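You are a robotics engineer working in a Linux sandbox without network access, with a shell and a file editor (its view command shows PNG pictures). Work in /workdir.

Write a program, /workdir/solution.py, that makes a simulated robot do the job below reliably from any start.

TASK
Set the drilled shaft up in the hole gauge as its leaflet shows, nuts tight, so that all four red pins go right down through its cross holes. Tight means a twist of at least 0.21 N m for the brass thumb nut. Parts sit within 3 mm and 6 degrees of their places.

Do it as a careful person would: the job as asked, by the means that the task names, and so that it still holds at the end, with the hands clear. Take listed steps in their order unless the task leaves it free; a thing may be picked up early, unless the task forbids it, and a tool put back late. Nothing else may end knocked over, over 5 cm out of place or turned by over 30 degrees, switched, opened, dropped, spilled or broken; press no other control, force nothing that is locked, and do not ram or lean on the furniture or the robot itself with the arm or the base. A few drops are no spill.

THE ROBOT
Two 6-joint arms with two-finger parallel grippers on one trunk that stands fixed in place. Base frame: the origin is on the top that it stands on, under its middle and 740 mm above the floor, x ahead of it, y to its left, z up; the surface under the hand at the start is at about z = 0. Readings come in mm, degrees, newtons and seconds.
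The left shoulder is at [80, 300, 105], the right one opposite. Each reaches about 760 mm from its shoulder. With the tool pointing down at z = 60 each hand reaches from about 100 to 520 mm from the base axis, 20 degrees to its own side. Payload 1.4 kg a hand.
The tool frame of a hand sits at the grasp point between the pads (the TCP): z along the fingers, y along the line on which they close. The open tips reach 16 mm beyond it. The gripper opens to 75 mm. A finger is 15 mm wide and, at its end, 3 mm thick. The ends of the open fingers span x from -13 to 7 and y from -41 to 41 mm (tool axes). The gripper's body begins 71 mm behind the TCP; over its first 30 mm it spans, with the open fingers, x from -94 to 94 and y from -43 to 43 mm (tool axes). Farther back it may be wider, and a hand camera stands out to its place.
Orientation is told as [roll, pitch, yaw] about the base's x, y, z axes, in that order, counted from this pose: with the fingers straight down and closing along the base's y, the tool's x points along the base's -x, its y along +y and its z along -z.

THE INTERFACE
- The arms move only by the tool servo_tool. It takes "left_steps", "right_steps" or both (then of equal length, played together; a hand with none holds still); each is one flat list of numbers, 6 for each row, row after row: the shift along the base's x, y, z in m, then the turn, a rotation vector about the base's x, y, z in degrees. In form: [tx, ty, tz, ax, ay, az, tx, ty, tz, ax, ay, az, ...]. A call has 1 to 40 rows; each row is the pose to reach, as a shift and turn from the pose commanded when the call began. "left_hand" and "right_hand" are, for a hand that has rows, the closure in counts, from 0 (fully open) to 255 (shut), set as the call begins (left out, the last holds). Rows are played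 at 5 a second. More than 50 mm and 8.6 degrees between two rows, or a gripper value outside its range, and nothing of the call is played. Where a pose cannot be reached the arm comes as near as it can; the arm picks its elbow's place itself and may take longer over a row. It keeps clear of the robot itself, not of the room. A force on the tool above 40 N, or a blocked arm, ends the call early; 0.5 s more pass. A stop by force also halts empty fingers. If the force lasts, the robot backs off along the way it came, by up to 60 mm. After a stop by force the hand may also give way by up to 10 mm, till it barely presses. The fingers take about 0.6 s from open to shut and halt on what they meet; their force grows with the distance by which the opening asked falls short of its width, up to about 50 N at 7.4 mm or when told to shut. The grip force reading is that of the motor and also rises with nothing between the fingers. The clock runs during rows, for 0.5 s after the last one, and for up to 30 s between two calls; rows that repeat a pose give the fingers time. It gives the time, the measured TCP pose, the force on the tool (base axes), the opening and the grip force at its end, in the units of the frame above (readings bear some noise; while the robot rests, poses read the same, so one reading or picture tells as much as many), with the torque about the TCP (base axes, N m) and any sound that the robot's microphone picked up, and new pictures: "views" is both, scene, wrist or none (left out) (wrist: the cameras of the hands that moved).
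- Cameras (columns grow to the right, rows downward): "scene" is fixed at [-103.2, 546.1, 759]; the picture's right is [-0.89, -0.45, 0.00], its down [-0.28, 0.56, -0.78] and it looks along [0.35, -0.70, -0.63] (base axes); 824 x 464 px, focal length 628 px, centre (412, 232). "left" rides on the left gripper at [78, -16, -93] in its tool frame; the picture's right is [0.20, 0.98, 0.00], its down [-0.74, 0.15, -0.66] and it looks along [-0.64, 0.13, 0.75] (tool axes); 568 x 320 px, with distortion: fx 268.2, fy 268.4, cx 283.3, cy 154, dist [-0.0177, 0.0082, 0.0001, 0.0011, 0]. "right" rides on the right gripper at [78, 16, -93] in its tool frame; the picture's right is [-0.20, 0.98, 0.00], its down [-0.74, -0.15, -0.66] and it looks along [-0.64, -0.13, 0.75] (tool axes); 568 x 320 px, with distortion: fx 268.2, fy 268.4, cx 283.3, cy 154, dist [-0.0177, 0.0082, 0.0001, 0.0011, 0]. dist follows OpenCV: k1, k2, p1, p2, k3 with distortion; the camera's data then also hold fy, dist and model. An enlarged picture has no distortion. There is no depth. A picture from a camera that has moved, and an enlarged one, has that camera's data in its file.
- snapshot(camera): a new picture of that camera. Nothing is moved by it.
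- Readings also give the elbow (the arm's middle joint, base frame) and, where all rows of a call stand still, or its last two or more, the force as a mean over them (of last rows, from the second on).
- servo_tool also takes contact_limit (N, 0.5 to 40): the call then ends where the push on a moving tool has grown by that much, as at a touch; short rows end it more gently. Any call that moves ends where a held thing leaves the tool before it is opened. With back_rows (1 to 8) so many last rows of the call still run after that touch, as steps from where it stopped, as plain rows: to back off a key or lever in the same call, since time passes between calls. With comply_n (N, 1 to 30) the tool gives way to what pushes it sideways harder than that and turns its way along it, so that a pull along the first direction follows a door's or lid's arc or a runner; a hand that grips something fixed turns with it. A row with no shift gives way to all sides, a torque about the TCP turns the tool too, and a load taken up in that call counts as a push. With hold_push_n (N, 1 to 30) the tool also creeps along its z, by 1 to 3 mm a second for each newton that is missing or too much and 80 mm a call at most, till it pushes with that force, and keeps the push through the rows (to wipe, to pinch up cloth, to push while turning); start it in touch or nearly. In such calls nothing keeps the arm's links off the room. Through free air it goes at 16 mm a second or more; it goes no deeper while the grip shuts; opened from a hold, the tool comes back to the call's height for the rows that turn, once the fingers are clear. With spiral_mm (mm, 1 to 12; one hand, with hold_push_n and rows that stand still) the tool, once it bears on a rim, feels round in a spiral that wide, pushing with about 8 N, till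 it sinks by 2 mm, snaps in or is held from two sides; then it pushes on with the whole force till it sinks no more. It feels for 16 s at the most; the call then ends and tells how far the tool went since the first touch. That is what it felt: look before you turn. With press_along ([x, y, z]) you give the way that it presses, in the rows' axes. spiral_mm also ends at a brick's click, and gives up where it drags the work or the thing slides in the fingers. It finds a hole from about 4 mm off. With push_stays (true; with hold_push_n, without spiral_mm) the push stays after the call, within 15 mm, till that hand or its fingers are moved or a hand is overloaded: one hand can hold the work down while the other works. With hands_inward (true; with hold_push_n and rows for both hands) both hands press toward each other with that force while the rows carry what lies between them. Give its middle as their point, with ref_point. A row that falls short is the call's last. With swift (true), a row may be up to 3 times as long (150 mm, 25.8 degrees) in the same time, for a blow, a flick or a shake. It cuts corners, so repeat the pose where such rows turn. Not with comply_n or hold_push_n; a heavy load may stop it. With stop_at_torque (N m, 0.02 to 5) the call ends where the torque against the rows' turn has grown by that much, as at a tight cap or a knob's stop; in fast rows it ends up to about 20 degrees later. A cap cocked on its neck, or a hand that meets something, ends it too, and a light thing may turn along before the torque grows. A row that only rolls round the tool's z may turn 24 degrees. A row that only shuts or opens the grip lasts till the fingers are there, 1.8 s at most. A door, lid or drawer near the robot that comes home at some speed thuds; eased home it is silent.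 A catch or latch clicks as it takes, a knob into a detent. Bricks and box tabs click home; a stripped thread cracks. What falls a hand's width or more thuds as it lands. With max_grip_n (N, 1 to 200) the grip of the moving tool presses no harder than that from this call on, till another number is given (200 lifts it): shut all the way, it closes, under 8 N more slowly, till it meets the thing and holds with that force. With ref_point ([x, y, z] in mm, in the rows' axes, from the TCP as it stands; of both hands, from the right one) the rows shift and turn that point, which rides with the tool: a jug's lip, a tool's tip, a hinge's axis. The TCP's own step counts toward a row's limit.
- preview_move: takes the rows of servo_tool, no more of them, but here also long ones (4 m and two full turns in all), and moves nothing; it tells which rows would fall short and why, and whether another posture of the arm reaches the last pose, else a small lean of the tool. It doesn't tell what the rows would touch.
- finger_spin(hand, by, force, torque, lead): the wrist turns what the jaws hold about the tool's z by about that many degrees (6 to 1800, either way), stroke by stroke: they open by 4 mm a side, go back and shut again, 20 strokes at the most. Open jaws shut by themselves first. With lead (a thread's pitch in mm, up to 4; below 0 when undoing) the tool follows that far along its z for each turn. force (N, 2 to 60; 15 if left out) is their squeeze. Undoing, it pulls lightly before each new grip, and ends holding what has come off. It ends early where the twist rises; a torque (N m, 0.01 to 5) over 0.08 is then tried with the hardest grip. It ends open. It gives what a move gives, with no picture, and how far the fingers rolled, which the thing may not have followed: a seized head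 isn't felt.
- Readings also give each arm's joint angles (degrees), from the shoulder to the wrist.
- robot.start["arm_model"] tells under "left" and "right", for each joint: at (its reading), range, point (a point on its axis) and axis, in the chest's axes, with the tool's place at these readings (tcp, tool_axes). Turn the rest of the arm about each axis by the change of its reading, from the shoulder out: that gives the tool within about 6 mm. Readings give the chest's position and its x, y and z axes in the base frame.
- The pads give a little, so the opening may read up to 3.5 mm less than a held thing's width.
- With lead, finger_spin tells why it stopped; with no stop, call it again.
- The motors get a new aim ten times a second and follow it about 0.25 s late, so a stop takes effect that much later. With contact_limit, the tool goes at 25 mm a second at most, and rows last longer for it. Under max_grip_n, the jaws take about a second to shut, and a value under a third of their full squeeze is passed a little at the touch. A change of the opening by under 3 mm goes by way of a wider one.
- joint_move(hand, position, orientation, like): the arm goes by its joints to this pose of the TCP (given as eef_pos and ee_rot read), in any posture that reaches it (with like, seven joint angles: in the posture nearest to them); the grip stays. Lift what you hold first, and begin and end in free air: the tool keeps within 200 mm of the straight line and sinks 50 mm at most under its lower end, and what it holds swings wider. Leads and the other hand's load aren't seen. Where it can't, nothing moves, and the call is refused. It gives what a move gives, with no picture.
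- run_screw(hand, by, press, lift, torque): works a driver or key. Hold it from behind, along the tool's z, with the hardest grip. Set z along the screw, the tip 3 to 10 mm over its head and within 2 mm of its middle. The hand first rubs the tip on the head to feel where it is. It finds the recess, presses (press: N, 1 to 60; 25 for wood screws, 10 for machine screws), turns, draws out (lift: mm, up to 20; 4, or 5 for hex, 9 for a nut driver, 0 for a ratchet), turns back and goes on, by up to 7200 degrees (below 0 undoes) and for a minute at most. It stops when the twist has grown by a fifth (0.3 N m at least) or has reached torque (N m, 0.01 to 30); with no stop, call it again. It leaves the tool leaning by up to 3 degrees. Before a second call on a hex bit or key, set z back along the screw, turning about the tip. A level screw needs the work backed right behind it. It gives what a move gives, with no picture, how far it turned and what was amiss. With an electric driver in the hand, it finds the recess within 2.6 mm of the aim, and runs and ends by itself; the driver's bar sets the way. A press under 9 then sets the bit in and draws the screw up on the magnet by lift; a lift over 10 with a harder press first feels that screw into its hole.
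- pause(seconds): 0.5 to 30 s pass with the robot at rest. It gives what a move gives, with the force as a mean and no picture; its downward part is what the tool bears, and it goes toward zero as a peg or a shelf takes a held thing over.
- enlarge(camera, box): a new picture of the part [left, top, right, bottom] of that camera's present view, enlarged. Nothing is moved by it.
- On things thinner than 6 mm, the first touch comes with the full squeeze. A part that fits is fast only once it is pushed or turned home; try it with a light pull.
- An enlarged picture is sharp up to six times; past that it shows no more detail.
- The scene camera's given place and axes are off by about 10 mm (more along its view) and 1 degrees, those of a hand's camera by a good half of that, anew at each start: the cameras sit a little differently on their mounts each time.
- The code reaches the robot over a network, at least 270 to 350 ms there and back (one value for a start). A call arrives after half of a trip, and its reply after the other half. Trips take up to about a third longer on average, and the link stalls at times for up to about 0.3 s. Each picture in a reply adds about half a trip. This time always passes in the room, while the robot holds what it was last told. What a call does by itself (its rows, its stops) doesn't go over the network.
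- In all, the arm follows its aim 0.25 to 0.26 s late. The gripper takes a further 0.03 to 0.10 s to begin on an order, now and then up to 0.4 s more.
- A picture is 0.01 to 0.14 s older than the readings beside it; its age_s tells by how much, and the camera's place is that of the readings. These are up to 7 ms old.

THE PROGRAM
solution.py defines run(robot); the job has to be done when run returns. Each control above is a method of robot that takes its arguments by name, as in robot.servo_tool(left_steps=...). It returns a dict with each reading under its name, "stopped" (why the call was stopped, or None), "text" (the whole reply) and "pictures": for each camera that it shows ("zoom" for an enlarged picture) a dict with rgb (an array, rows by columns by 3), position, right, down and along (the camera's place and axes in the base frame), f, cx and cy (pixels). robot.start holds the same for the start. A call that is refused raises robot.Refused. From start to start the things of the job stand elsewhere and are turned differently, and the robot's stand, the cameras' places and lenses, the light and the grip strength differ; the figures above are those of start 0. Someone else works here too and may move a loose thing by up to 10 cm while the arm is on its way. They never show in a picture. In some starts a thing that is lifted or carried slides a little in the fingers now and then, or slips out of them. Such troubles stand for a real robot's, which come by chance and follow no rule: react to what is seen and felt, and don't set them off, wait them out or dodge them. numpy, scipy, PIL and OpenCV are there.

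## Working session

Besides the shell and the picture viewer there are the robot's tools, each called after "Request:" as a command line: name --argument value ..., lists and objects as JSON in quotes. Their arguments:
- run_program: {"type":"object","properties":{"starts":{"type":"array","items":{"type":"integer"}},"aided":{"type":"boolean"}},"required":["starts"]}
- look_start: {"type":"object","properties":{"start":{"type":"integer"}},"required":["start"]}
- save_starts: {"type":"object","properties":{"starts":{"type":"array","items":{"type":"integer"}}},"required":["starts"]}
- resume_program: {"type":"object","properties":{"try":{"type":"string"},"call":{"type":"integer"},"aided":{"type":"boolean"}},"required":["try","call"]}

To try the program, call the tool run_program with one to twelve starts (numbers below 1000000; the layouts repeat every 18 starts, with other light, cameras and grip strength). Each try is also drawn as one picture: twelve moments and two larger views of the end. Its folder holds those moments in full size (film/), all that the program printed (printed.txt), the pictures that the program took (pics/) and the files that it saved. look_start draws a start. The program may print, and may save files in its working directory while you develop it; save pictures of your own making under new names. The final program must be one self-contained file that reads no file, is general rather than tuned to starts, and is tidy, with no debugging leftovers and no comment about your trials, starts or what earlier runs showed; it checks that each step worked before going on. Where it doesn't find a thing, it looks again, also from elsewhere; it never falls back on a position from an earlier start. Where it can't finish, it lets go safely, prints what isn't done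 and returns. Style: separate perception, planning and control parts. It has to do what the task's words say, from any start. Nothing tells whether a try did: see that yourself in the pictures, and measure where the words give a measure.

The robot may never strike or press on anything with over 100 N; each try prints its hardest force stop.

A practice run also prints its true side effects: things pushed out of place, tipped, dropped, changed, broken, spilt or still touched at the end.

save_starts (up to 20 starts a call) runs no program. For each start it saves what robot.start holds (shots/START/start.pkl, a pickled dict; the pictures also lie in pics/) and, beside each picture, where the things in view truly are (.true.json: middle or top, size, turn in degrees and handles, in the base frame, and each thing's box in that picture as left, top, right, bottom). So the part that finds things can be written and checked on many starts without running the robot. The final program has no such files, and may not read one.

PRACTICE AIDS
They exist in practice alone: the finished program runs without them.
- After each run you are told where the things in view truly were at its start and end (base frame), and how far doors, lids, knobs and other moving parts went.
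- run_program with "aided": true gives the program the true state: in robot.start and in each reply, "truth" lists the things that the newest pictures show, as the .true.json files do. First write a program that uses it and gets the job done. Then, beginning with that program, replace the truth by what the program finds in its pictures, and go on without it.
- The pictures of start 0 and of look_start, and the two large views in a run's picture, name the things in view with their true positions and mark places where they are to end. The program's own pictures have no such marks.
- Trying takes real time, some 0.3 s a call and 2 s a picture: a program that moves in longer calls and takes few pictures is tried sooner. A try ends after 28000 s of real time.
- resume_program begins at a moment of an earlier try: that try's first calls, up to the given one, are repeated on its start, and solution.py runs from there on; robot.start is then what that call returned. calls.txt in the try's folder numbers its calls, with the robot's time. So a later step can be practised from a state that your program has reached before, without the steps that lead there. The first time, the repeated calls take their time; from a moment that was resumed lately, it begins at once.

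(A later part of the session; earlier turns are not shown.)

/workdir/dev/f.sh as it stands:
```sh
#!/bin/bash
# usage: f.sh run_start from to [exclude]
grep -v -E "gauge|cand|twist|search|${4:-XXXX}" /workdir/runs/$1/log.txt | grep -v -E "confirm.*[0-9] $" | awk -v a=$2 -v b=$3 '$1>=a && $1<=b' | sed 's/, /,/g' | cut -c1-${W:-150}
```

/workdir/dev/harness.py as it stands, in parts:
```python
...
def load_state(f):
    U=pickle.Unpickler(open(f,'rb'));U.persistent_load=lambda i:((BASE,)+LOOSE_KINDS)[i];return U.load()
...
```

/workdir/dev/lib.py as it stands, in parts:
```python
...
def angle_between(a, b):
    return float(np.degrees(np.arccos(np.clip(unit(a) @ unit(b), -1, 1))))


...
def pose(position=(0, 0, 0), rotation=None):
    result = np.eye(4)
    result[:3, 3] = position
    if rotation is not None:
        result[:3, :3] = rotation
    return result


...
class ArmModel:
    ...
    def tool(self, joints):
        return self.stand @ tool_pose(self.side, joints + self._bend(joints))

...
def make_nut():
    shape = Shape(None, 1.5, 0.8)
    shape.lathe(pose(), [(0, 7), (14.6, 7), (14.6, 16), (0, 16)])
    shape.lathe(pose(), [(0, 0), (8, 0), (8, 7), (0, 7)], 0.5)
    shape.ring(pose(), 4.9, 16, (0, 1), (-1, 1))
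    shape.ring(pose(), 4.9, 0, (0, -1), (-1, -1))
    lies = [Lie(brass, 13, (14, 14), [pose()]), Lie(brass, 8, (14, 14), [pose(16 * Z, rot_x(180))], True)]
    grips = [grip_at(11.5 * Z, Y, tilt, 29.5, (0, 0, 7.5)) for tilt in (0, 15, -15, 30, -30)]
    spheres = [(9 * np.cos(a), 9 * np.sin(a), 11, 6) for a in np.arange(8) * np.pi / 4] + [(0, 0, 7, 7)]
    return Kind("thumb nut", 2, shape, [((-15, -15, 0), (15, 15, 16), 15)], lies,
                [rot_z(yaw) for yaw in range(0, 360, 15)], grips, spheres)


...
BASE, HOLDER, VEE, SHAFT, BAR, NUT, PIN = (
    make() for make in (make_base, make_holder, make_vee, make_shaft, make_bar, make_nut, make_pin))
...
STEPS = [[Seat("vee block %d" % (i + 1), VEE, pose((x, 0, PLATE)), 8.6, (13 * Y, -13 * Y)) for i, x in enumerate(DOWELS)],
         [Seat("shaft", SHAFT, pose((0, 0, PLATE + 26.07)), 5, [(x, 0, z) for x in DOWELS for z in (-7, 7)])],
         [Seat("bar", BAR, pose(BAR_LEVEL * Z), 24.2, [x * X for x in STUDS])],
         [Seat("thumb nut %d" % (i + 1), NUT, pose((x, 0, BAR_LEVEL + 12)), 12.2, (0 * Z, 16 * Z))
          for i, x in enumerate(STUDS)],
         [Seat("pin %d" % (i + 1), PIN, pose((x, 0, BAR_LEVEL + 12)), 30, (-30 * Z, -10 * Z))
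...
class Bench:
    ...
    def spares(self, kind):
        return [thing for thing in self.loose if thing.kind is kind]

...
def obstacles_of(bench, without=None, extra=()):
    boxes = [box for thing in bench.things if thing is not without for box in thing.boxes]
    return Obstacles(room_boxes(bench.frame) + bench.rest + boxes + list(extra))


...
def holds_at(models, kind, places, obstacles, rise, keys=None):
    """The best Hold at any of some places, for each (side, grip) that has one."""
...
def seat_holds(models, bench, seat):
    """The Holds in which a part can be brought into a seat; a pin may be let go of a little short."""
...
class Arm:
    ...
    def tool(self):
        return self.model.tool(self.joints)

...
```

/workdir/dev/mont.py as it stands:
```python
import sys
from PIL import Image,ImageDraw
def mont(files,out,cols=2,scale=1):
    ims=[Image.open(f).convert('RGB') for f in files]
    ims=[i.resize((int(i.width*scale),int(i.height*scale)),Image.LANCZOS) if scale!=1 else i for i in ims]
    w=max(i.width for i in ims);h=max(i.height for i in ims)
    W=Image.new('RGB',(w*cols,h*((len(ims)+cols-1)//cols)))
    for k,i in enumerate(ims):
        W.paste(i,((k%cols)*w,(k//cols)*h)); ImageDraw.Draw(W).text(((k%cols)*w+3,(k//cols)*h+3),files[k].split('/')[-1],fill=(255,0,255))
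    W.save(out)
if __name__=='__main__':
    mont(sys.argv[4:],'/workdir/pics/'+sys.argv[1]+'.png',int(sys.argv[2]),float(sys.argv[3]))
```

```bash
cd /workdir/dev; W=175 ./f.sh 013_start12 295 640 | head -90
```

```text
 297     load vee block s0.97 v0.67  [-0.2,0.0,0.3,-0.0,0.4,-0.1] #68
 300 STOP left stopped in row 9 (left hand): the held thing left the tool; the commanded pose is now the measured one 5.8 [185.9,-54.6,128.4]
 300 TROUBLE the left arm was stopped in row 9 (left hand): the held thing left the tool; the commanded pose is now the measured one
 315 MOVE call 117 real 212 vee block 1 right c118 from [169. -63.  11.] tilt 1>0 open 66>66 w46 relay [118. -79.  10.]
 320     confirm vee block s0.99 v1.00 [171.3,-62.1,10.9] 179.4 #74
 329     at grip vee block s0.99 v1.00  [-0.1,0.6,2.4] #75
 332     at grip vee block s0.99 v1.00  [0.3,-0.1,2.4] #76
 335     at grip vee block s0.98 v1.00  [0.3,-0.0,2.3] #77
 338 gripped 45.8 46
 341     load vee block s0.86 v0.78  [-0.2,0.0,0.3,-0.2,-0.2,0.2] #78
 349     load vee block s1.00 v0.77  [-0.0,-0.1,0.1,-0.2,-0.0,-0.2] #79
 363 MOVE call 136 real 240 vee block 1 right c61 from [118. -79.  11.] tilt 29>60 open 66>66 w46 short 0
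 366     confirm vee block s0.95 v1.00 [117.9,-80.0,11.2] 173.2 #80
 375     at grip vee block s0.98 v1.00  [-1.8,0.0,-0.2] #81
 378 gripped 46.2 46
 381     load vee block s0.99 v0.80  [-0.1,-0.1,0.1,-0.7,0.9,-0.7] #82
 387     load vee block s0.68 v0.80  [0.1,0.0,-0.0,0.1,-0.2,0.1] #83
 387   sight vee block 1 [[4.5,-4.6,19.6],[4.9,-4.6,19.4]] cmd [0.6,-1.7,21.7] F [-0.3,0.8,-0.3] w 46.2
 392     load vee block s0.53 v0.80  [-0.1,0.0,0.1,-0.2,0.0,-0.2] #85
 392   sight vee block 1 [[2.9,-1.7,9.5],[2.9,-1.8,9.3]] cmd [2.2,-0.9,10.7] F [-0.9,0.6,-1.0] w 46.2
 396     load vee block s0.53 v0.80  [0.2,0.1,-0.4,0.4,-0.1,0.1] #87
 396   sight vee block 1 [[2.1,-2.1,10.3],[2.5,-2.1,9.9]] cmd [1.8,-1.5,11.2] F [1.2,-0.9,-0.6] w 46.2
 400     load vee block s0.53 v0.80  [-0.1,0.0,0.1,-0.2,0.1,-0.1] #89
 400   sight vee block 1 [[1.1,-1.5,12.0],[1.0,-1.5,11.9]] cmd [0.3,-1.3,12.4] F [-1.4,-0.1,-2.4] w 46.2
 404     load vee block s0.56 v0.80  [0.2,0.2,-0.2,-0.5,-0.0,-0.1] #91
 404   sight vee block 1 [[0.3,1.2,13.7],[0.1,1.2,13.7]] cmd [0.4,0.8,13.6] F [-1.4,0.7,-1.9] w 46.2
 408     load vee block s0.52 v0.80  [-0.3,-0.2,0.5,0.4,0.0,0.2] #93
 408   sight vee block 1 [[-0.8,-0.1,13.8],[-0.6,-0.1,13.8]] cmd [-0.6,0.2,13.7] F [0.0,-0.4,-2.1] w 46.2
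 412     load vee block s0.68 v0.87  [6.1,-0.1,-7.4,-0.3,14.3,-0.5] #95
 412   sight vee block 1 [[13.2,-0.1,4.0],[12.9,-0.1,4.0]] cmd [13.9,-0.1,0.9] F [-0.7,-0.8,-1.0] w 45.5
 416 STOP right stopped in row 8 (right hand): the force on the tool passed its limit at 47 N (the readings are from after the stop); the commanded pose is now the measured on
 416 TROUBLE the right arm was stopped in row 8 (right hand): the force on the tool passed its limit at 47 N (the readings are from after the stop); the commanded pose is now 
 426     load vee block s0.96 v0.81  [-6.0,-0.0,6.6,0.7,-12.1,0.8] #97
 441 MOVE call 167 real 302 vee block 1 right c110 from [150. -39.  11.] tilt 1>0 open 66>66 w46 relay [ 262. -434.   10.]
 444     confirm vee block s0.98 v1.00 [149.7,-38.2,10.8] 174.5 #98
 453     at grip vee block s0.98 v1.00  [-1.5,-1.1,2.0] #99
 456 gripped 45.7 46
 459     load vee block s0.90 v0.76  [0.0,0.0,0.1,-0.2,-0.1,0.2] #100
 462 STOP right stopped in row 8 (right hand): the held thing left the tool; the commanded pose is now the measured one 0.1 [171.8,-34.9,126.3]
 462 TROUBLE the right arm was stopped in row 8 (right hand): the held thing left the tool; the commanded pose is now the measured one
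 471 MOVE call 180 real 320 vee block 1 right c79 from [148. -60.  11.] tilt 29>60 open 66>66 w46 short 0
 477     confirm vee block s0.99 v1.00 [147.8,-60.5,10.9] 170.5 #106
 485     at grip vee block s0.98 v1.00  [-1.0,-0.7,-0.9] #107
 488 gripped 46.1 46
 491     load vee block s0.99 v0.81  [-0.1,-0.0,0.1,-0.7,1.0,-0.1] #108
 497     load vee block s0.63 v0.81  [0.0,0.0,0.1,0.2,-0.1,0.2] #109
 497   sight vee block 1 [[4.6,-4.1,17.2],[5.2,-4.1,17.1]] cmd [0.5,-1.4,21.5] F [-0.3,-0.7,-0.3] w 46.1
 501     load vee block s0.54 v0.81  [-0.1,0.0,0.0,0.1,0.0,-0.0] #111
 501   sight vee block 1 [[2.5,-1.6,9.4],[2.9,-1.6,9.2]] cmd [2.1,-1.0,10.7] F [0.0,-0.6,-0.8] w 46.1
 506     load vee block s0.62 v0.87  [6.1,0.1,6.9,-0.7,2.5,0.1] #113
 506   sight vee block 1 [[0.1,-1.8,0.6],[-0.1,-1.8,0.1]] cmd [-0.7,-1.3,1.6] F [-1.1,0.3,-2.2] w 46.1
 510     load vee block s0.58 v0.97  [9.2,-0.1,-0.6,1.1,18.6,-1.0] #115
 510   sight vee block 1 [[13.9,-1.2,-0.0],[14.0,-1.2,0.3]] cmd [13.6,-0.6,1.1] F [-0.4,-1.4,-0.7] w 46.1
 516     load vee block s0.42 v1.00  [12.3,0.2,4.1,-0.1,-25.3,0.1] #117
 516 TROUBLE the vee block is not seen in the hand
 528     load vee block s0.28 v0.95  [-2.1,0.1,4.9,-0.9,22.7,0.0] #118
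 544     confirm vee block s0.25 v1.00 [141.3,-29.8,11.2] 158.1 #119
 548 MOVE call 209 real 373 vee block 1 right c110 from [147. -19.  11.] tilt 1>0 open 66>66 w46 relay [ 262. -434.   10.]
 556     confirm vee block s0.98 v1.00 [147.6,-18.7,10.5] 168.8 #125
 564     at grip vee block s0.97 v1.00  [-1.0,-1.5,-2.0] #126
 567 gripped 45.7 46
 570     load vee block s0.94 v0.77  [-0.0,0.1,0.1,0.2,-0.2,0.0] #127
 581     load vee block s0.95 v0.77  [0.1,0.1,-0.0,0.3,-0.2,0.3] #128
 595 MOVE call 225 real 397 vee block 1 right c63 from [ 261. -434.   11.] tilt 30>60 open 66>66 w46 short 0
 597     confirm vee block s0.83 v1.00 [260.7,-433.1,11.0] 170.4 #129
 606     at grip vee block s0.94 v1.00  [-2.1,-0.9,-0.7] #130
 609     at grip vee block s0.92 v1.00  [-0.5,-0.6,1.1] #131
 612 gripped 46.2 46
 615     load vee block s0.95 v0.81  [-0.2,0.1,0.1,0.0,0.6,-0.0] #132
 624 STOP right stopped in row 35 (right hand): the held thing left the tool; the commanded pose is now the measured one 4.2 [277.0,-82.2,59.4]
 624 TROUBLE the right arm was stopped in row 35 (right hand): the held thing left the tool; the commanded pose is now the measured one
 635     check vee block s0.09 v1.00  [0.1,-9.2] #134
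 640     check vee block s0.28 v1.00  [0.8,6.5] #136
```

```bash
cd /workdir/dev; R=../runs/013_start12/ov; python3 mont.py a 2 0.8 $R/082.jpg $R/087.jpg $R/095.jpg $R/113.jpg $R/134.jpg $R/136.jpg; cat src/20_shape.py
```

```text
# ======================================================================================
# Perception: shapes, pictures and the fitting of shapes to edges
# ======================================================================================

def hues(colours):
    """Red less green and green less blue, in hundredths of the brightness."""
    r, g, b = np.moveaxis(colours, -1, 0)
    return 100 * (r - g) / (r + g + b + 30), 100 * (g - b) / (r + g + b + 30)


def teal(colours):
    return ramp(-hues(colours)[0], 2.5, 8)


def red(colours):
    warm, yellowish = hues(colours)
    return ramp(warm - np.abs(yellowish), 5, 13)


def yellow(colours):
    return ramp(hues(colours)[1], 1.5, 6)


def wood(colours):
    return ramp(hues(colours)[1], 1.2, 3.5)


def unwooden(colours):
    return 1 - wood(colours)


def slate(colours):
    warm, yellowish = hues(colours)
    return ramp(-yellowish, 0.8, 2.2) * ramp(warm, -6, -3)


def bright(colours):
    return ramp(colours.mean(-1) / np.median(colours.mean(-1)), 1.15, 1.4)


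def brass(colours):
    return np.maximum(yellow(colours), bright(colours))


def lit(colours):
    return ramp(colours.mean(-1), 40, 120)


OUTLINE_TINTS = [None, teal, red, yellow, lit]


class Shape:
    """The edges that a rigid thing shows, and the convex solids with which it hides others."""

    def __init__(self, tint=None, pitch=2.0, roughness=0.4):
        self.tint, self.pitch, self.roughness = OUTLINE_TINTS.index(tint), pitch, roughness
        self.creases = np.empty((0, 14))    # point, tangent, two face normals, weight, tint
        self.cones, self.solids, self.corners = [], [], np.empty((0, 3))

    def add(self, points, tangents, normal_a, normal_b, weight, tinted):
        columns = [np.broadcast_to(c, points.shape) for c in (points, tangents, normal_a, normal_b)]
        flags = np.broadcast_to([weight, tinted * self.tint], (len(points), 2))
        self.creases = np.vstack([self.creases, np.hstack(columns + [flags])])

    def _shares(self, length, least=2):
        count = max(least, int(length / self.pitch + 0.37))
        return (np.arange(count)[:, None] + 0.5) / count

    def edge(self, a, b, normal_a, normal_b, weight=1.0):
        a, b = np.asarray(a, float), np.asarray(b, float)
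        trim = min(0.8 / norm(b - a), 0.2)
        shares = trim + (1 - 2 * trim) * self._shares(norm(b - a))
        self.add(a + shares * (b - a), unit(b - a), unit(normal_a), unit(normal_b), weight, True)

    def ring(self, frame, radius, height, normal_a, normal_b, weight=1.0, tinted=False):
        """A circle about frame's z; its faces' normals are given as (radial, axial)."""
        angles = 2 * np.pi * self._shares(2 * np.pi * radius, 12)
        radial = np.cos(angles) * frame[:3, 0] + np.sin(angles) * frame[:3, 1]
        axis = frame[:3, 2]
        normals = [unit(n[0] * radial + n[1] * axis) for n in (normal_a, normal_b)]
        self.add(frame[:3, 3] + radius * radial + height * axis, np.cross(axis, radial), *normals, weight, tinted)

    def solid(self, corners):
        corners = np.asarray(corners, float)
        planes = ConvexHull(corners).equations
        self.solids.append(planes[np.unique(planes.round(4), axis=0, return_index=True)[1]])
        self.corners = np.vstack([self.corners, corners])

    def prism(self, frame, outline, low, high, weight=1.0):
        """Edges of an anticlockwise outline drawn out along frame's z."""
        outline = np.asarray(outline, float)
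        axis = frame[:3, 2]
        bottom, top = (carry(frame, np.c_[outline, np.full(len(outline), h)]) for h in (low, high))
        normals = unit(np.cross(np.roll(bottom, -1, axis=0) - bottom, axis))
        for i in range(len(outline)):
            self.edge(bottom[i - 1], bottom[i], normals[i - 1], -axis, weight)
            self.edge(top[i - 1], top[i], normals[i - 1], axis, weight)
            self.edge(bottom[i], top[i], normals[i - 1], normals[i], weight)

    def block(self, low, high, foot=1.0):
        """A box; foot weighs its lower edges, which shadows blur where it stands on something."""
        first = len(self.creases)
        self.prism(pose(), [(low[0], low[1]), (high[0], low[1]), (high[0], high[1]), (low[0], high[1])],
                   low[2], high[2])
        added = self.creases[first:]
        added[added[:, 2] < low[2] + 0.01, 12] *= foot
        self.solid(list(itertools.product(*zip(low, high))))

    def lathe(self, frame, profile, weight=1.0, tinted=False):
        """A body of revolution; the profile runs upward as (radius, height) from axis to axis."""
        profile = np.asarray(profile, float)
        steps = np.diff(profile, axis=0)
        normals = unit(np.c_[steps[:, 1], -steps[:, 0]])
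        for i, (radius, height) in enumerate(profile[1:-1]):
            hollow = steps[i, 0] * steps[i + 1, 1] < steps[i, 1] * steps[i + 1, 0]
            self.ring(frame, radius, height, normals[i], normals[i + 1], weight * (0.3 if hollow else 1),
                      tinted and not hollow)
        angles = np.radians(np.arange(0, 360, 30.0))
        for (r0, z0), (r1, z1) in zip(profile[:-1], profile[1:]):
            if z1 - z0 > 1.6:
                self.cones.append((frame, r0, z0, r1, z1, weight, tinted * self.tint))
                self.solid(carry(frame, [(r * np.cos(a), r * np.sin(a), z)
                                         for r, z in ((max(r0, 0.1), z0), (max(r1, 0.1), z1)) for a in angles]))

    def join(self, other, frame):
        creases = other.creases.copy()
        creases[:, :12] = (creases[:, :12].reshape(-1, 3) @ frame[:3, :3].T).reshape(-1, 12)
        creases[:, :3] += frame[:3, 3]
        self.creases = np.vstack([self.creases, creases])
        self.cones += [(frame @ cone[0],) + cone[1:] for cone in other.cones]
        self.solids += [planes @ inverse(frame) for planes in other.solids]
        self.corners = np.vstack([self.corners, carry(frame, other.corners)])

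    def edges_from(self, eye):
        """Rows of point, tangent, outward direction, weight and the tint that ends there."""
        c = self.creases
        view = unit(eye - c[:, :3])
        facing = np.c_[np.sum(view * c[:, 6:9], 1), np.sum(view * c[:, 9:12], 1)]
        outline = facing.min(1) < 0.02
        rows = [np.c_[c[:, :6], c[:, 6:9] + c[:, 9:12], c[:, 12] * np.where(outline, 1, 0.5),
                      c[:, 13] * outline][facing.max(1) > 0.02]]
        for frame, r0, z0, r1, z1, weight, tint in self.cones:
            ex, ey, ez = carry(inverse(frame), eye)
            cosine = (r0 + (r1 - r0) / (z1 - z0) * (ez - z0)) / max(np.hypot(ex, ey), 1e-6)
            if abs(cosine) >= 1:
                continue
            shares = 0.05 + 0.9 * self._shares(z1 - z0)
            for angle in np.arctan2(ey, ex) + np.array([-1, 1]) * np.arccos(cosine):
                radial = np.cos(angle) * frame[:3, 0] + np.sin(angle) * frame[:3, 1]
                a, b = (frame[:3, 3] + r * radial + z * frame[:3, 2] for r, z in ((r0, z0), (r1, z1)))
                rest = np.r_[unit(b - a), radial, weight, tint]
                rows.append(np.c_[a + shares * (b - a), np.tile(rest, (len(shares), 1))])
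        return np.vstack(rows)

    def hides(self, eye, points, margin):
        """Which points (in the shape's own frame) lie behind it, grown by margin, as seen from eye."""
        hidden = np.zeros(len(points), bool)
        rays = points - eye
        for planes in self.solids:
            rate = rays @ planes[:, :3].T
            rate[np.abs(rate) < 1e-9] = 1e-9
            share = (margin - planes[:, 3] - planes[:, :3] @ eye) / rate
            enter = np.where(rate < 0, share, 0).max(1)
            hidden |= enter < np.where(rate > 0, share, 1).min(1)
        return hidden


class Picture:
    """A picture with its lens; points are given in the camera's axes (right, down, along)."""

    def __init__(self, data, cast=np.ones(3)):
        self.rgb = np.minimum(np.asarray(data["rgb"])[..., :3] / cast, 255 / max(cast)).astype(np.float32)
        self.size = np.array(self.rgb.shape[1::-1])
        self.focal = np.array([data["f"], data.get("fy", data["f"])], float)
        self.centre = np.array([data["cx"], data["cy"]], float) - 0.5
        self.dist = np.asarray(data.get("dist", np.zeros(5)), float)

    def colour_cast(self):
        """The camera's colour gains, taking most of the picture for grey."""
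        pixels = cv2.blur(self.rgb, (5, 5)).reshape(-1, 3)
        pixels = pixels[(pixels.min(1) > 25) & (pixels.max(1) < 245)]
        return np.median(pixels / pixels.mean(1, keepdims=True), axis=0)

    def _distort(self, flat):
        k1, k2, p1, p2, k3 = self.dist
        x, y = flat[..., 0], flat[..., 1]
        r2 = np.minimum(x * x + y * y, 3.0)
        scale = 1 + r2 * (k1 + r2 * (k2 + r2 * k3))
        return np.stack([x * scale + 2 * p1 * x * y + p2 * (r2 + 2 * x * x),
                         y * scale + p1 * (r2 + 2 * y * y) + 2 * p2 * x * y], -1)

    def project(self, points):
        points = np.asarray(points, float)
        flat = np.clip(points[..., :2] / np.maximum(points[..., 2:], 1e-3), -9, 9)
        return self._distort(flat) * self.focal + self.centre

    def rays(self, pixels):
        flat = bent = (np.asarray(pixels, float) - self.centre) / self.focal
        for _ in range(3):
            flat = flat + bent - self._distort(flat)
        return np.concatenate([flat, np.ones_like(flat[..., :1])], -1)

    def contains(self, pixels, border=0):
        return np.all((pixels >= border) & (pixels <= self.size - 1 - border), axis=-1)

    def sample(self, pixels):
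        pixels = np.asarray(pixels, np.float32)
        return cv2.remap(self.rgb, pixels[..., 0], pixels[..., 1], cv2.INTER_LINEAR, borderMode=cv2.BORDER_REPLICATE)


def mean_picture(pictures):
    mean = copy.copy(pictures[0])
    mean.rgb = np.mean([picture.rgb for picture in pictures], axis=0)
    return mean


class Fit:
    """A shape's pose before a camera, its covariance (own axes) and how well the edges agree."""

    def __init__(self, place, covariance, score=0.0, support=0.0, seen=0.0):
        self.pose, self.covariance = place, covariance
        self.score, self.support, self.seen = score, support, seen

    def doubt(self, point=(0, 0, 0)):
        """Largest deviation of the place of a point of the shape."""
        moved = carry_spread(pose(-np.asarray(point, float)), self.covariance)
        return float(np.sqrt(np.linalg.eigvalsh(moved[:3, :3])[-1]))


class EdgeMatches:
    """For the visible edge points of a shape, the strongest picture edges across each of them."""

    CANDIDATES = 3

    def __init__(self, shape, place, pictures, covers, reach):
        eye = inverse(place)[:3, 3]
        edges = shape.edges_from(eye)
        points = carry(place, edges[:, :3])
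        free = ~shape.hides(eye, edges[:, :3], -0.3) & (points[:, 2] > 15)
        total = max(edges[free, 9].sum(), 1e-6)
        for cover, cover_place, margin in covers:
            back = inverse(cover_place)
            free[free] = ~cover.hides(back[:3, 3], carry(back, points[free]), margin)
        parts = []
        for picture in sorted(pictures, key=lambda p: -p.focal[0]):
            inside = free & picture.contains(picture.project(points), 3)
            if inside.any():
                parts.append(self._search(place, picture, edges[inside], reach))
                free &= ~inside
        self.count = sum(len(part[0]) for part in parts)
        if self.count:
            (self.points, self.planes, self.offsets, self.strengths, self.weights, self.scales,
             self.spans) = (np.concatenate(column) for column in zip(*parts))
            self.seen = self.weights.sum() / total

    def _search(self, place, picture, edges, reach):
        points = carry(place, edges[:, :3])
        pixels = picture.project(points)
        along = unit(picture.project(carry(place, edges[:, :3] + 0.1 * edges[:, 3:6])) - pixels)
        across = along[:, ::-1] * (-1, 1)
        outward = picture.project(carry(place, edges[:, :3] + 0.1 * edges[:, 6:9])) - pixels
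        across *= np.where(np.sum(across * outward, 1) < 0, -1, 1)[:, None]
        scales = picture.focal[0] / points[:, 2]
        span = float(np.clip(reach * np.median(scales), 2.0, 120.0))
        step = max(0.5, span / 30)
        offsets = step * np.arange(-int(span / step) - 5, int(span / step) + 6)
        lines = pixels[:, None] + offsets[:, None] * across[:, None]
        colours = sum(picture.sample(lines + side * along[:, None]) for side in (-1.2, 0, 1.2)) / 3
        change = np.zeros(colours.shape[:2], np.float32)
        change[:, 2:-2] = np.linalg.norm(colours[:, 4:] + colours[:, 3:-1] - colours[:, 1:-3] - colours[:, :-4], axis=2)
        strength = change / (change + 30 + 0.15 * colours.mean(2))
        strength *= change > 9
        for index in np.unique(edges[edges[:, 10] > 0, 10]):
            rows = edges[:, 10] == index
            tint = OUTLINE_TINTS[int(index)](colours[rows])
            drop = (tint[:, :-10] + tint[:, 2:-8] - tint[:, 8:-2] - tint[:, 10:]) / 2
            strength[rows, 5:-5] *= np.clip(0.15 + 1.5 * drop, 0.03, 1)
        middle = change[:, 5:-5]
        before, after = change[:, 4:-6], change[:, 6:-4]
        peaks = np.where((middle >= before) & (middle > after) & picture.contains(lines[:, 5:-5], 1),
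                         strength[:, 5:-5], 0)
        best = np.argsort(-peaks, axis=1)[:, :self.CANDIDATES]
        fraction = 0.5 * (before - after) / np.minimum(before - 2 * middle + after, -1e-6)
        found = offsets[5:-5][best] + step * np.clip(np.take_along_axis(fraction, best, 1), -1, 1)
        # Each search line is turned into a plane through the eye, so that residuals need no lens.
        planes = unit(np.cross(points, edges[:, 3:6] @ place[:3, :3].T))
        per_pixel = np.sum(planes * (picture.rays(pixels + across) - picture.rays(pixels)), 1)
        planes /= np.where(np.abs(per_pixel) < 1e-9, 1e-9, per_pixel)[:, None]
        return (edges[:, :3], planes, found, np.take_along_axis(peaks, best, 1), edges[:, 9], scales,
                np.full(len(edges), span))

    def linearise(self, place):
        """Offsets of the shape's edges along the search lines, and their change with a small move."""
        points = carry(place, self.points)
        now = np.sum(self.planes * points, 1) / points[:, 2]
        slope = ((self.planes - now[:, None] * Z) / points[:, 2:]) @ place[:3, :3]
        return now, np.c_[slope, np.radians(np.cross(self.points, slope))]

    def weigh(self, now, width):
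        """Residuals to the likeliest candidates, and the belief in each of them."""
        misses = self.offsets - now[:, None]
        likely = self.strengths / (1 + (misses / width[:, None]) ** 2) ** 2
        best = likely.argmax(1)[:, None]
        return np.take_along_axis(misses, best, 1)[:, 0], likely.max(1)


def fit_shape(shape, guess, covariance, pictures, covers=(), reaches=(4, 2, 1, 0.5), begin=None):
    """Moves a shape from its guessed pose before the camera onto the edges in the pictures.

    covers lists (shape, pose, margin) of what may hide it; reaches are the search distances by round.
    """
    place = guess if begin is None else begin
    prior = np.linalg.inv(covariance)
    for reach in reaches:
        matches = EdgeMatches(shape, place, pictures, covers, reach)
        if matches.count < 6:
            return Fit(guess, covariance)
        for share in (0.8, 0.55, 0.35, 0.25):
            now, slopes = matches.linearise(place)
            width = np.maximum(share * matches.spans, 0.7)
            misses, belief = matches.weigh(now, width)
            weights = matches.weights * belief / (width ** 2 + (0.15 * matches.scales) ** 2)
            information = slopes.T @ (slopes * weights[:, None]) + prior
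            pull = slopes.T @ (weights * misses) - prior @ as_move(inverse(guess) @ place)
            place = place @ small_move(np.linalg.solve(information, pull))
    belief = matches.weigh(matches.linearise(place)[0], np.maximum(1.2, shape.roughness * matches.scales))[1]
    support = float(matches.weights @ np.minimum(belief / 0.4, 1))
    return Fit(place, np.linalg.inv(information), support / matches.weights.sum(), support, matches.seen)
```

View /workdir/pics/a.png

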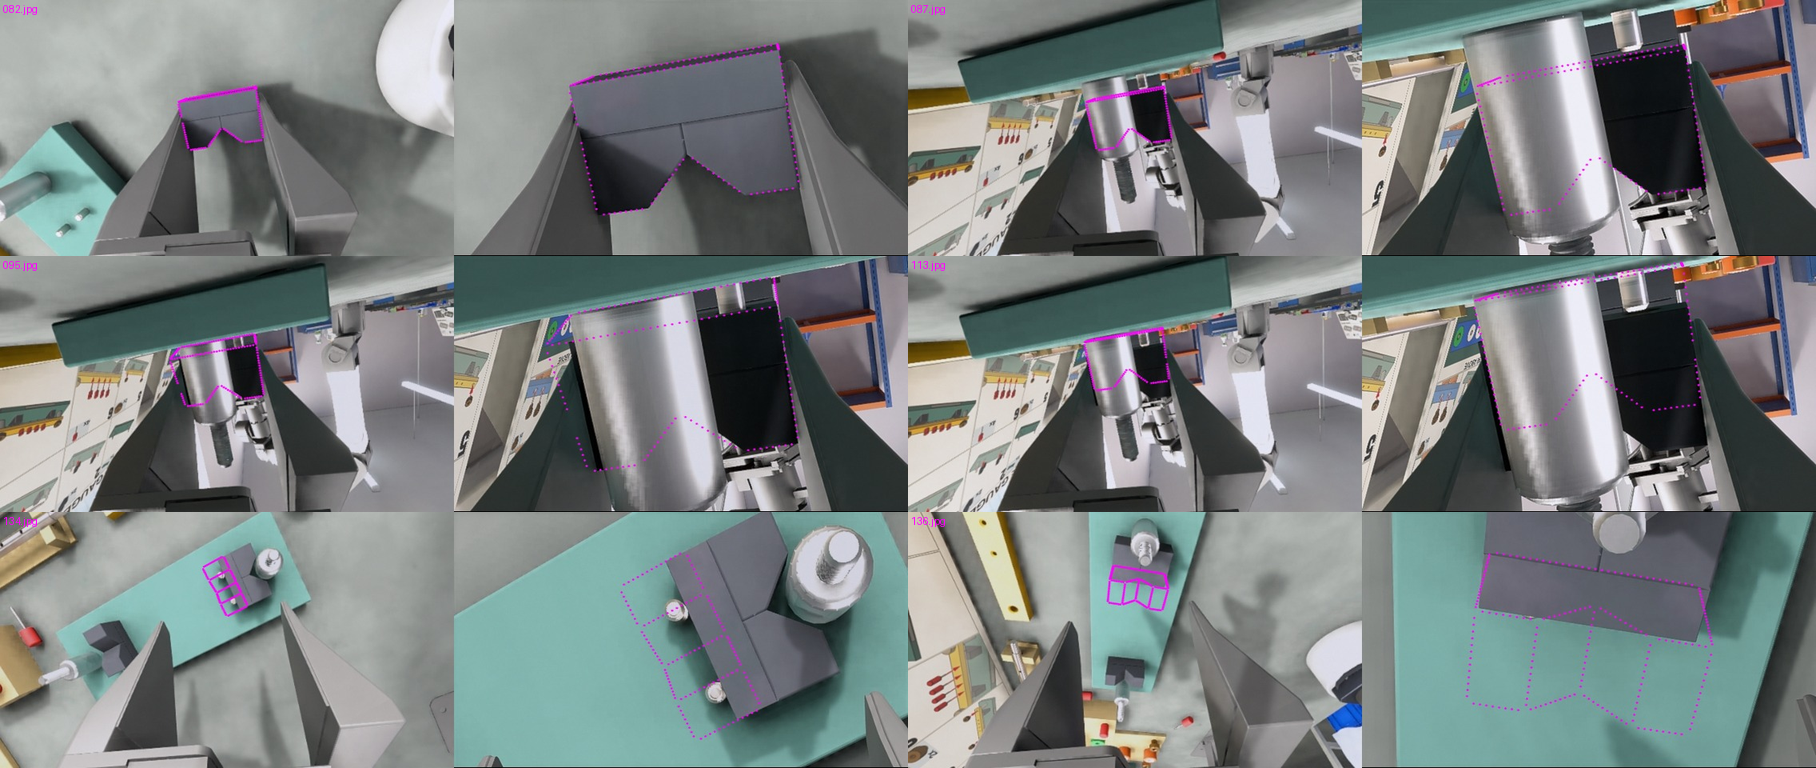

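```bash
cd /workdir/dev; for s in 4 16; do echo == $s; grep -E "MOVE|sight|TROUBLE|STOP|check" ../runs/013_start$s/log.txt | grep -v "check thumb" | sed 's/, /,/g; s/thumb nut/nut/; s/vee block/vee/' | grep -v "torque grew" | cut -c1-125 | awk '/nut|pin/' | head -75; done
```

```text
== 4
 457 MOVE call 165 real 315 nut 1 right c5 from [ 280. -317.    0.] tilt 0>0 open 50>50 w30 short 0
 489   sight nut 1 [[4.1,0.0,24.6],[4.0,-0.2,24.6]] cmd [1.1,0.5,24.8] F [-2.2,-1.6,-1.8] w 28.4
 494   sight nut 1 [[-0.4,-0.5,17.7],[-0.5,-0.5,17.7]] cmd [-0.6,-0.5,17.6] F [-0.2,0.2,-0.6] w 28.4
 498   sight nut 1 [[0.5,-0.2,17.9],[0.4,-0.1,17.9]] cmd [0.5,-0.3,17.7] F [0.5,0.0,0.4] w 28.4
 502   sight nut 1 [[0.3,-0.0,9.2],[0.2,-0.0,9.2]] cmd [0.0,-0.3,8.1] F [0.3,1.0,-0.7] w 28.4
 505   sight nut 1 [[0.3,-0.3,8.1],[0.1,-0.4,8.1]] cmd [-0.0,0.1,5.3] F [0.5,1.2,0.8] w 28.2
 939 TROUBLE the nut 1 does not go down its stud
1117 MOVE call 539 real 861 nut 2 right c11 from [ 345. -260.    1.] tilt 15>15 open 50>50 w30 short 0
1146   sight nut 2 [[3.3,-0.1,26.2],[3.0,-0.3,26.2]] cmd [0.9,-0.5,26.2] F [-2.2,-3.2,-2.1] w 28.6
1150   sight nut 2 [[-1.1,-1.8,15.5],[-1.2,-1.8,15.5]] cmd [-0.9,-1.5,16.0] F [1.0,0.4,-0.8] w 28.6
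1154   sight nut 2 [[1.2,-1.2,14.4],[1.1,-1.1,14.4]] cmd [1.0,-1.0,15.3] F [1.1,0.6,0.6] w 28.6
1159   sight nut 2 [[-0.5,0.1,17.4],[-0.5,0.1,17.4]] cmd [-0.4,0.1,17.4] F [0.0,-0.2,-0.6] w 28.6
1163   sight nut 2 [[-0.7,0.5,13.0],[-0.7,0.4,13.0]] cmd [0.4,0.2,7.4] F [0.4,0.9,1.1] w 28.6
1166   sight nut 2 [[-0.6,0.5,13.1],[-0.4,0.3,13.1]] cmd [0.2,0.2,6.0] F [1.2,2.0,4.0] w 28.6
1175   sight nut 2 [[-0.7,0.6,13.2],[-0.5,0.4,13.2]] cmd [-0.4,-0.4,4.5] F [0.0,-0.3,2.2] w 28.6
1185   sight nut 2 [[-0.7,0.8,13.3],[-0.5,0.6,13.3]] cmd [0.1,-0.4,3.7] F [0.1,-1.4,2.2] w 28.6
1189   sight nut 2 [[1.0,-0.1,21.6],[1.1,-0.1,21.6]] cmd [0.5,0.2,20.7] F [-0.3,-0.3,-0.9] w 28.6
1193   sight nut 2 [[1.0,-0.6,17.5],[0.9,-0.6,17.5]] cmd [0.6,-0.5,17.4] F [0.6,1.1,-1.2] w 28.6
1197   sight nut 2 [[-0.4,-0.3,18.8],[-0.4,-0.3,18.8]] cmd [-0.3,-0.2,18.4] F [-0.4,-1.1,-1.1] w 28.6
1201   sight nut 2 [[-2.2,1.3,13.2],[-2.0,1.3,13.2]] cmd [-0.6,-0.0,9.0] F [-0.4,0.6,1.3] w 28.6
1205   sight nut 2 [[-2.3,1.4,13.2],[-2.0,1.2,13.2]] cmd [-0.5,-0.3,5.5] F [1.4,1.7,4.5] w 28.6
1214   sight nut 2 [[-1.4,1.8,13.2],[-1.0,1.6,13.2]] cmd [0.8,0.6,4.7] F [-1.0,-0.7,1.8] w 28.6
1224   sight nut 2 [[-1.5,1.6,13.1],[-1.2,1.4,13.1]] cmd [0.3,0.6,3.5] F [-0.4,-0.8,2.3] w 28.3
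1228   sight nut 2 [[-0.0,1.4,18.8],[-0.1,1.3,18.8]] cmd [-0.3,-0.6,20.6] F [-0.5,-0.1,-0.3] w 28.3
1228 TROUBLE the nut 2 does not go into its seat
1250 MOVE call 591 real 962 nut 2 left c9 from [152. -37.   1.] tilt 0>0 open 50>50 w30 short 0
1284   sight nut 2 [[1.5,-0.4,19.0],[1.6,-0.6,19.0]] cmd [0.5,-1.2,24.0] F [1.5,-3.1,0.4] w 28.8
1288   sight nut 2 [[0.9,0.6,13.8],[0.9,0.7,13.8]] cmd [0.5,0.7,14.8] F [-0.7,1.7,-1.5] w 28.8
1292   sight nut 2 [[-1.0,0.6,15.4],[-0.9,0.7,15.4]] cmd [-0.8,0.6,15.9] F [2.0,-1.5,0.6] w 28.8
1296   sight nut 2 [[-0.0,-1.2,18.2],[-0.0,-1.2,18.2]] cmd [0.1,-1.1,18.0] F [0.2,-1.8,0.3] w 28.8
1300   sight nut 2 [[-0.2,-0.0,17.4],[-0.2,-0.0,17.4]] cmd [-0.1,0.0,17.3] F [0.2,-0.8,-0.6] w 28.8
1304   sight nut 2 [[0.2,-0.2,8.8],[0.2,-0.2,8.8]] cmd [0.3,-0.5,7.6] F [0.0,0.1,-0.5] w 28.8
1571 MOVE call 713 real 1205 pin 4 left c73 from [367. 155.  35.] tilt 16>15 open 34>34 w14 short 0
1612   sight pin 4 [[-0.5,3.0,48.7],[-0.6,2.8,48.7]] cmd [-1.4,0.6,42.5] F [1.9,-0.1,1.1] w 12.6
1616   sight pin 4 [[0.2,-1.5,33.4],[0.4,-1.4,33.4]] cmd [0.6,-1.2,33.8] F [-0.6,0.6,-1.3] w 12.6
1620   sight pin 4 [[0.6,-0.8,35.0],[0.7,-0.7,35.0]] cmd [0.4,-0.4,35.0] F [-0.7,1.2,-0.2] w 12.6
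1624   sight pin 4 [[0.6,0.3,35.5],[0.5,0.2,35.5]] cmd [0.3,0.1,35.2] F [0.4,-0.4,0.2] w 12.6
1628   sight pin 4 [[-0.1,0.0,27.4],[-0.2,-0.1,27.4]] cmd [0.1,-0.6,25.4] F [-0.3,-1.2,1.0] w 12.6
1632   sight pin 4 [[-0.5,0.3,19.3],[-0.5,0.2,19.3]] cmd [0.2,0.2,17.7] F [-0.1,0.3,-0.4] w 12.6
1636   sight pin 4 [[0.1,0.3,10.6],[-0.0,0.2,10.6]] cmd [0.2,-0.4,9.2] F [0.3,0.5,-0.2] w 12.6
1640   sight pin 4 [[-0.4,0.1,3.8],[-0.5,0.1,3.8]] cmd [-0.1,-0.1,0.6] F [0.2,0.0,0.0] w 12.6
1644   sight pin 4 [[-0.2,0.1,0.0],[-0.3,0.0,0.0]] cmd [0.1,-0.4,-2.9] F [0.1,-0.7,1.5] w 12.6
1652     check pin s0.92 v0.93  [0.4,-0.4] #274
1652 MOVE call 743 real 1258 pin 1 left c70 from [360. 111.  35.] tilt 14>15 open 34>34 w14 short 0
1682   sight pin 1 [[-1.5,3.3,49.1],[-1.9,3.2,49.1]] cmd [-1.4,0.9,42.8] F [0.0,0.4,1.4] w 12.5
1686   sight pin 1 [[0.0,-0.2,35.2],[-0.1,-0.2,35.2]] cmd [0.2,-0.3,35.0] F [-0.1,0.8,-0.2] w 12.5
1691   sight pin 1 [[0.2,1.1,27.3],[0.1,1.0,27.3]] cmd [-0.7,0.3,25.2] F [0.5,0.1,0.1] w 12.5
1695   sight pin 1 [[-0.2,-0.3,16.5],[-0.0,-0.3,16.5]] cmd [0.1,0.1,17.7] F [-2.3,2.1,-1.7] w 12.5
1699   sight pin 1 [[0.1,-0.0,6.1],[0.2,-0.1,6.1]] cmd [0.5,-0.8,6.7] F [0.3,0.9,0.7] w 12.5
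1704   sight pin 1 [[0.5,0.0,0.2],[0.4,0.0,0.2]] cmd [-0.3,0.2,-3.0] F [1.1,-0.6,1.4] w 12.5
1712     check pin s0.93 v0.92  [0.6,-0.3] #291
1712 MOVE call 767 real 1300 pin 3 right c67 from [316. 117.  35.] tilt 15>15 open 34>34 w14 short 0
1750   sight pin 3 [[-1.7,0.4,44.1],[-1.7,0.5,44.1]] cmd [-0.3,-0.9,42.0] F [3.1,1.1,1.6] w 12.8
1754   sight pin 3 [[0.8,1.9,35.9],[0.8,1.9,35.9]] cmd [0.7,1.5,35.6] F [0.5,0.1,-0.9] w 12.8
1758   sight pin 3 [[-0.0,0.2,35.3],[0.0,0.3,35.3]] cmd [0.1,0.2,35.2] F [0.4,-0.2,0.0] w 12.8
1762   sight pin 3 [[-0.2,0.9,26.5],[-0.2,0.9,26.5]] cmd [0.2,0.7,25.4] F [-1.4,-0.9,-1.3] w 12.8
1766   sight pin 3 [[0.0,0.2,18.1],[-0.2,0.1,18.1]] cmd [0.0,-0.5,16.4] F [2.0,0.2,0.9] w 12.8
1770   sight pin 3 [[0.0,-0.1,9.0],[-0.1,-0.2,9.0]] cmd [-0.6,-0.7,8.2] F [0.9,0.1,0.1] w 12.8
1775   sight pin 3 [[-0.3,0.3,-0.1],[-0.2,0.2,-0.1]] cmd [-0.0,0.2,-1.1] F [0.3,0.3,0.7] w 12.8
1783     check pin s0.93 v0.93  [0.1,0.3] #310
1783 MOVE call 794 real 1344 pin 2 left c56 from [108. 136.   8.] tilt 34>55 open 34>34 w14 short 0
1812 TROUBLE the fingers did not close on the pin
1817 MOVE call 808 real 1358 pin 2 left c57 from [110. 136.   9.] tilt 35>55 open 34>34 w14 short 0
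1833 TROUBLE the fingers did not close on the pin
1838 MOVE call 820 real 1368 pin 2 left c56 from [110. 137.   9.] tilt 34>55 open 34>34 w14 short 0
1855 TROUBLE the fingers did not close on the pin
1860 MOVE call 832 real 1377 pin 2 left c56 from [110. 136.   9.] tilt 33>55 open 34>34 w14 short 0
1876 TROUBLE the fingers did not close on the pin
1881 MOVE call 844 real 1388 pin 2 left c56 from [110. 136.   9.] tilt 33>55 open 34>34 w14 short 0
1898 TROUBLE the fingers did not close on the pin
1902 MOVE call 856 real 1397 pin 2 left c56 from [110. 136.   9.] tilt 33>55 open 34>34 w14 short 0
1919 TROUBLE the fingers did not close on the pin
1924 MOVE call 868 real 1407 pin 2 left c56 from [110. 136.   9.] tilt 33>55 open 34>34 w14 short 0
1942 TROUBLE the fingers did not close on the pin
1946 MOVE call 880 real 1417 pin 2 left c56 from [110. 137.   9.] tilt 33>55 open 34>34 w14 short 0
== 16
 430 MOVE call 164 real 325 nut 2 right c6 from [ 313. -425.    1.] tilt 1>0 open 50>50 w30 short 0
 461   sight nut 2 [[-0.6,5.9,24.1],[-0.6,5.9,24.1]] cmd [-0.1,1.8,25.7] F [2.6,1.3,0.8] w 28.9
 465   sight nut 2 [[-1.0,-0.5,17.7],[-1.0,-0.5,17.7]] cmd [-1.0,-0.6,17.6] F [0.4,-0.8,-0.3] w 28.9
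 469   sight nut 2 [[0.7,0.5,16.8],[0.6,0.4,16.8]] cmd [0.6,0.4,17.0] F [-0.6,-0.7,-1.7] w 28.9
 473   sight nut 2 [[1.1,-0.5,9.0],[1.1,-0.5,9.0]] cmd [0.6,-0.3,6.7] F [0.0,-0.1,1.0] w 28.9
 947 TROUBLE the nut 2 does not go down its stud
1155 MOVE call 594 real 938 nut 1 right c6 from [ 329. -489.    0.] tilt 2>0 open 50>50 w30 short 0
1182   sight nut 1 [[2.1,0.2,25.2],[2.2,0.7,25.2]] cmd [1.0,-0.8,25.4] F [1.9,-2.1,1.2] w 28.8
1186   sight nut 1 [[0.4,-1.0,15.7],[0.4,-0.8,15.7]] cmd [0.2,-0.6,15.9] F [0.8,0.9,-1.0] w 28.8
1190   sight nut 1 [[-0.2,0.8,17.6],[-0.2,0.9,17.6]] cmd [-0.3,0.5,17.7] F [1.1,0.0,0.2] w 28.8
1194   sight nut 1 [[0.1,-0.2,17.1],[0.1,-0.2,17.1]] cmd [0.2,-0.2,17.0] F [0.5,-0.1,-1.3] w 28.8
1199   sight nut 1 [[-0.7,0.3,8.1],[-0.6,0.4,8.1]] cmd [-0.5,-0.1,7.1] F [0.8,0.3,1.2] w 29.0
1636 TROUBLE the nut 1 does not go down its stud
1858 TROUBLE the nut 1 does not go down its stud
1932 MOVE call 1056 real 1601 pin 1 right c112 from [  92. -167.    6.] tilt 0>0 open 34>34 w14 relay [ 266. -463.    7.]
1954 MOVE call 1067 real 1618 pin 4 right c69 from [  42. -159.    6.] tilt 35>55 open 34>34 w14 short 4
1978 TROUBLE the fingers did not close on the pin
1981 MOVE call 1079 real 1633 pin 4 right c71 from [  43. -159.    6.] tilt 35>55 open 34>34 w14 short 4
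2001 TROUBLE the fingers did not close on the pin
2004 MOVE call 1091 real 1649 pin 4 right c71 from [  43. -159.    7.] tilt 35>55 open 34>34 w14 short 4
2033 TROUBLE the fingers did not close on the pin
2038 MOVE call 1103 real 1666 pin 4 right c71 from [  43. -157.    8.] tilt 35>55 open 34>34 w14 short 4
2050 MOVE call 1108 real 1678 pin 2 right c32 from [287.   0.  35.] tilt 6>0 open 34>34 w14 short 0
2098   sight pin 2 [[-0.9,7.7,47.4],[-1.3,7.4,47.4]] cmd [0.2,0.8,43.6] F [2.7,0.7,1.6] w 12.5
2103   sight pin 2 [[-1.6,5.7,38.8],[-1.7,5.1,38.8]] cmd [-1.3,3.3,37.7] F [-1.5,0.5,-0.4] w 12.5
2107   sight pin 2 [[-0.6,2.9,36.0],[-0.7,2.6,36.0]] cmd [-0.5,1.8,35.7] F [-1.8,-0.2,-0.6] w 12.5
2111   sight pin 2 [[0.2,-0.4,34.9],[0.1,-0.2,34.9]] cmd [0.1,-0.0,34.8] F [0.3,0.2,-0.6] w 12.5
2115   sight pin 2 [[-0.1,0.5,25.7],[-0.1,0.5,25.7]] cmd [-0.2,-0.0,24.9] F [-0.2,0.1,0.0] w 12.5
2119   sight pin 2 [[-0.2,0.2,17.2],[-0.2,0.0,17.2]] cmd [0.0,-0.3,15.8] F [-0.1,-0.2,-1.3] w 12.5
2123   sight pin 2 [[-0.3,0.2,8.9],[-0.2,0.2,8.9]] cmd [-0.2,-0.1,7.5] F [-0.7,0.3,-0.3] w 12.5
2128   sight pin 2 [[0.0,0.3,0.3],[0.0,0.2,0.3]] cmd [0.4,-0.2,-1.3] F [0.4,0.0,0.3] w 12.5
2136     check pin s0.92 v0.82  [0.2,-0.4] #310
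2136 MOVE call 1141 real 1727 pin 1 None
2136 TROUBLE no pin was found that a hand can bring in
2146 MOVE call 1143 real 1733 pin 1 None
2146 TROUBLE no pin was found that a hand can bring in
2154 MOVE call 1145 real 1738 pin 1 None
2154 TROUBLE no pin was found that a hand can bring in
2162 MOVE call 1147 real 1743 pin 1 None
2162 TROUBLE no pin was found that a hand can bring in
2169 MOVE call 1149 real 1747 pin 1 None
2169 TROUBLE no pin was found that a hand can bring in
2176 MOVE call 1151 real 1753 pin 1 None
2176 TROUBLE no pin was found that a hand can bring in
2184 MOVE call 1153 real 1758 pin 1 None
2184 TROUBLE no pin was found that a hand can bring in
```

```bash
cd /workdir/dev; cat t_plan.py; ls ../runs/013_start16/*.pkl | tr '\n' ' '; cat > t_p3.py <<'E'
from dbg import *
from harness import load_state
import sys,time
st=load_state(sys.argv[1]);b=st['bench'];models=st['models']
for t in b.loose: print(t.kind.name,t.pose[:3,3].round(),t.pose[:3,2].round(2),t.pose[:3,0].round(2))
print(list(models),list(b.seated))
for t in b.spares(PIN):
    takes=holds_at(models,PIN,[t.pose],obstacles_of(b,t),12)
    print(t.pose[:3,3].round(),[(s,round(angle_between(g.tool[:3,2],-Z)*np.sign(-g.tool[0,2])),round(h.cost)) for (s,g),h in takes.items()])
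for seat in STEPS[-1]:
    t0=time.time();print(seat.name,[(s,round(angle_between(g.tool[:3,2],-Z)*np.sign(-g.tool[0,2])),round(h.cost)) for (s,g),h in seat_holds(models,b,seat).items()],time.time()-t0)
E
python3 t_p3.py ../runs/013_start16/state_1141.pkl
```

```text
from t_det import *
from e2 import BY
def world(s):
    b=Bench(pose((*BY[s],0),rot_z(-90)));rng=np.random.default_rng(s)
    for t in truth.things(s):
        k=NM.get(t['name']);c=np.array(t['centre'])
        if k is None: continue
        if k is PIN:
            P=pose(c,rot_z(rng.uniform(0,360))@rot_y(90))@pose(5*Z) if t['tilt']>45 else pose(c+5*Z)
        elif k is SHAFT:
            P=pose(c,rot_z(t['yaw']));b.rest=[upright_box(*x,P) for x in SHAFT_REST]
        else: P=pose(c*(1,1,0),rot_z(t['yaw']))
        b.loose.append(Thing(k,P))
    if b.missing(HOLDER):
        up=[t.pose[:3,3] for t in b.loose if t.kind is PIN and t.pose[2,2]>.9]
        b.loose.append(Thing(HOLDER,pose(np.mean(up,0)*(1,1,0) if up else (300,BY[s][1]+200,0))))
    while b.missing(PIN): b.loose.append(Thing(PIN,pose((120+40*b.missing(PIN),BY[s][1]+250,7),rot_z(rng.uniform(0,360))@rot_y(90))))
    return b
if __name__=='__main__':
  for s in map(int,sys.argv[1:]):
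    b=world(s);M={h:ArmModel(h) for h in SIDE if h=='right' or BY[s][1]>-200};t0=time.time();out=[]
    for step in STEPS:
        for k in range(len(step)+4):
            seats=[x for x in step if x.name not in b.seated]
            if not seats: break
            m=plan_move(M,b,seats)
            if m is None: out.append(step[0].name[:3]+' NONE');break
            seat=m.seat or seats[0]
            tl=lambda h:angle_between((h.pose@m.grip.tool)[:3,2],-Z)
            out.append('%s%s %s c%.0f t%.0f>%.0f'%(seat.name[:1],seat.name[-1]*(len(step)>1) if m.seat else '(relay %.0f,%.0f)'%tuple(m.put.pose[:2,3]),m.side[0],m.cost,tl(m.take),tl(m.put))+('+%.0f'%(m.put.pose[2,3]-seat.pose[2,3]) if m.seat and seat.kind is PIN else ''))
            m.thing.pose=m.put.pose
            if m.seat:
                b.loose.remove(m.thing)
                if seat.kind is NUT: z=plan_strokes(M,b,seat);out[-1]+=' %s%d'%(z[0][0],z[1]-z[2])
                b.mark(seat,True)
    print(s,'%.0fs'%(time.time()-t0),' | '.join(out),flush=True)
../runs/013_start16/plays.pkl ../runs/013_start16/state_1056.pkl ../runs/013_start16/state_1067.pkl ../runs/013_start16/state_1079.pkl ../runs/013_start16/state_1091.pkl ../runs/013_start16/state_1103.pkl ../runs/013_start16/state_1108.pkl ../runs/013_start16/state_1141.pkl ../runs/013_start16/state_1143.pkl ../runs/013_start16/state_1145.pkl ../runs/013_start16/state_1147.pkl ../runs/013_start16/state_1149.pkl ../runs/013_start16/state_115.pkl ../runs/013_start16/state_1151.pkl ../runs/013_start16/state_1153.pkl ../runs/013_start16/state_134.pkl ../runs/013_start16/state_164.pkl ../runs/013_start16/state_594.pkl ../runs/013_start16/state_69.pkl ../runs/013_start16/state_93.pkl ../runs/013_start16/views.pkl pin [147.  -1.   7.] [ 0.32  0.95 -0.01] [-0.   -0.01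 -1.  ]
pin [376. -76.   6.] [ 0.39  0.92 -0.01] [-0.   -0.01 -1.  ]
pin holder [326. -36.  -0.] [ 0. -0.  1.] [0.17 0.99 0.  ]
pin [  73. -101.    7.] [-0.89  0.46  0.01] [-0.01  0.   -1.  ]
['right'] ['vee block 2', 'vee block 1', 'shaft', 'bar', 'thumb nut 2', 'thumb nut 1', 'pin 2']
[147.  -1.   7.] []
[376. -76.   6.] []
[  73. -101.    7.] []
pin 1 [('right', 0, 20), ('right', -15, 30), ('right', 15, 25), ('right', -30, 39), ('right', -55, 49), ('right', -62, 52), ('right', -70, 55)] 0.8489489555358887
pin 2 [('right', 0, 16), ('right', -15, 24), ('right', 15, 25), ('right', -30, 38), ('right', -55, 46), ('right', -62, 49), ('right', -70, 56), ('right', 70, 86)] 0.8449850082397461
pin 3 [('right', 0, 16), ('right', -15, 24), ('right', 15, 25), ('right', -30, 40), ('right', -55, 47), ('right', -62, 50)] 0.6405303478240967
pin 4 [('right', 0, 18), ('right', -15, 27), ('right', 15, 25), ('right', -30, 35), ('right', -55, 54), ('right', -62, 61), ('right', -70, 64), ('right', 70, 85)] 0.7482156753540039
```

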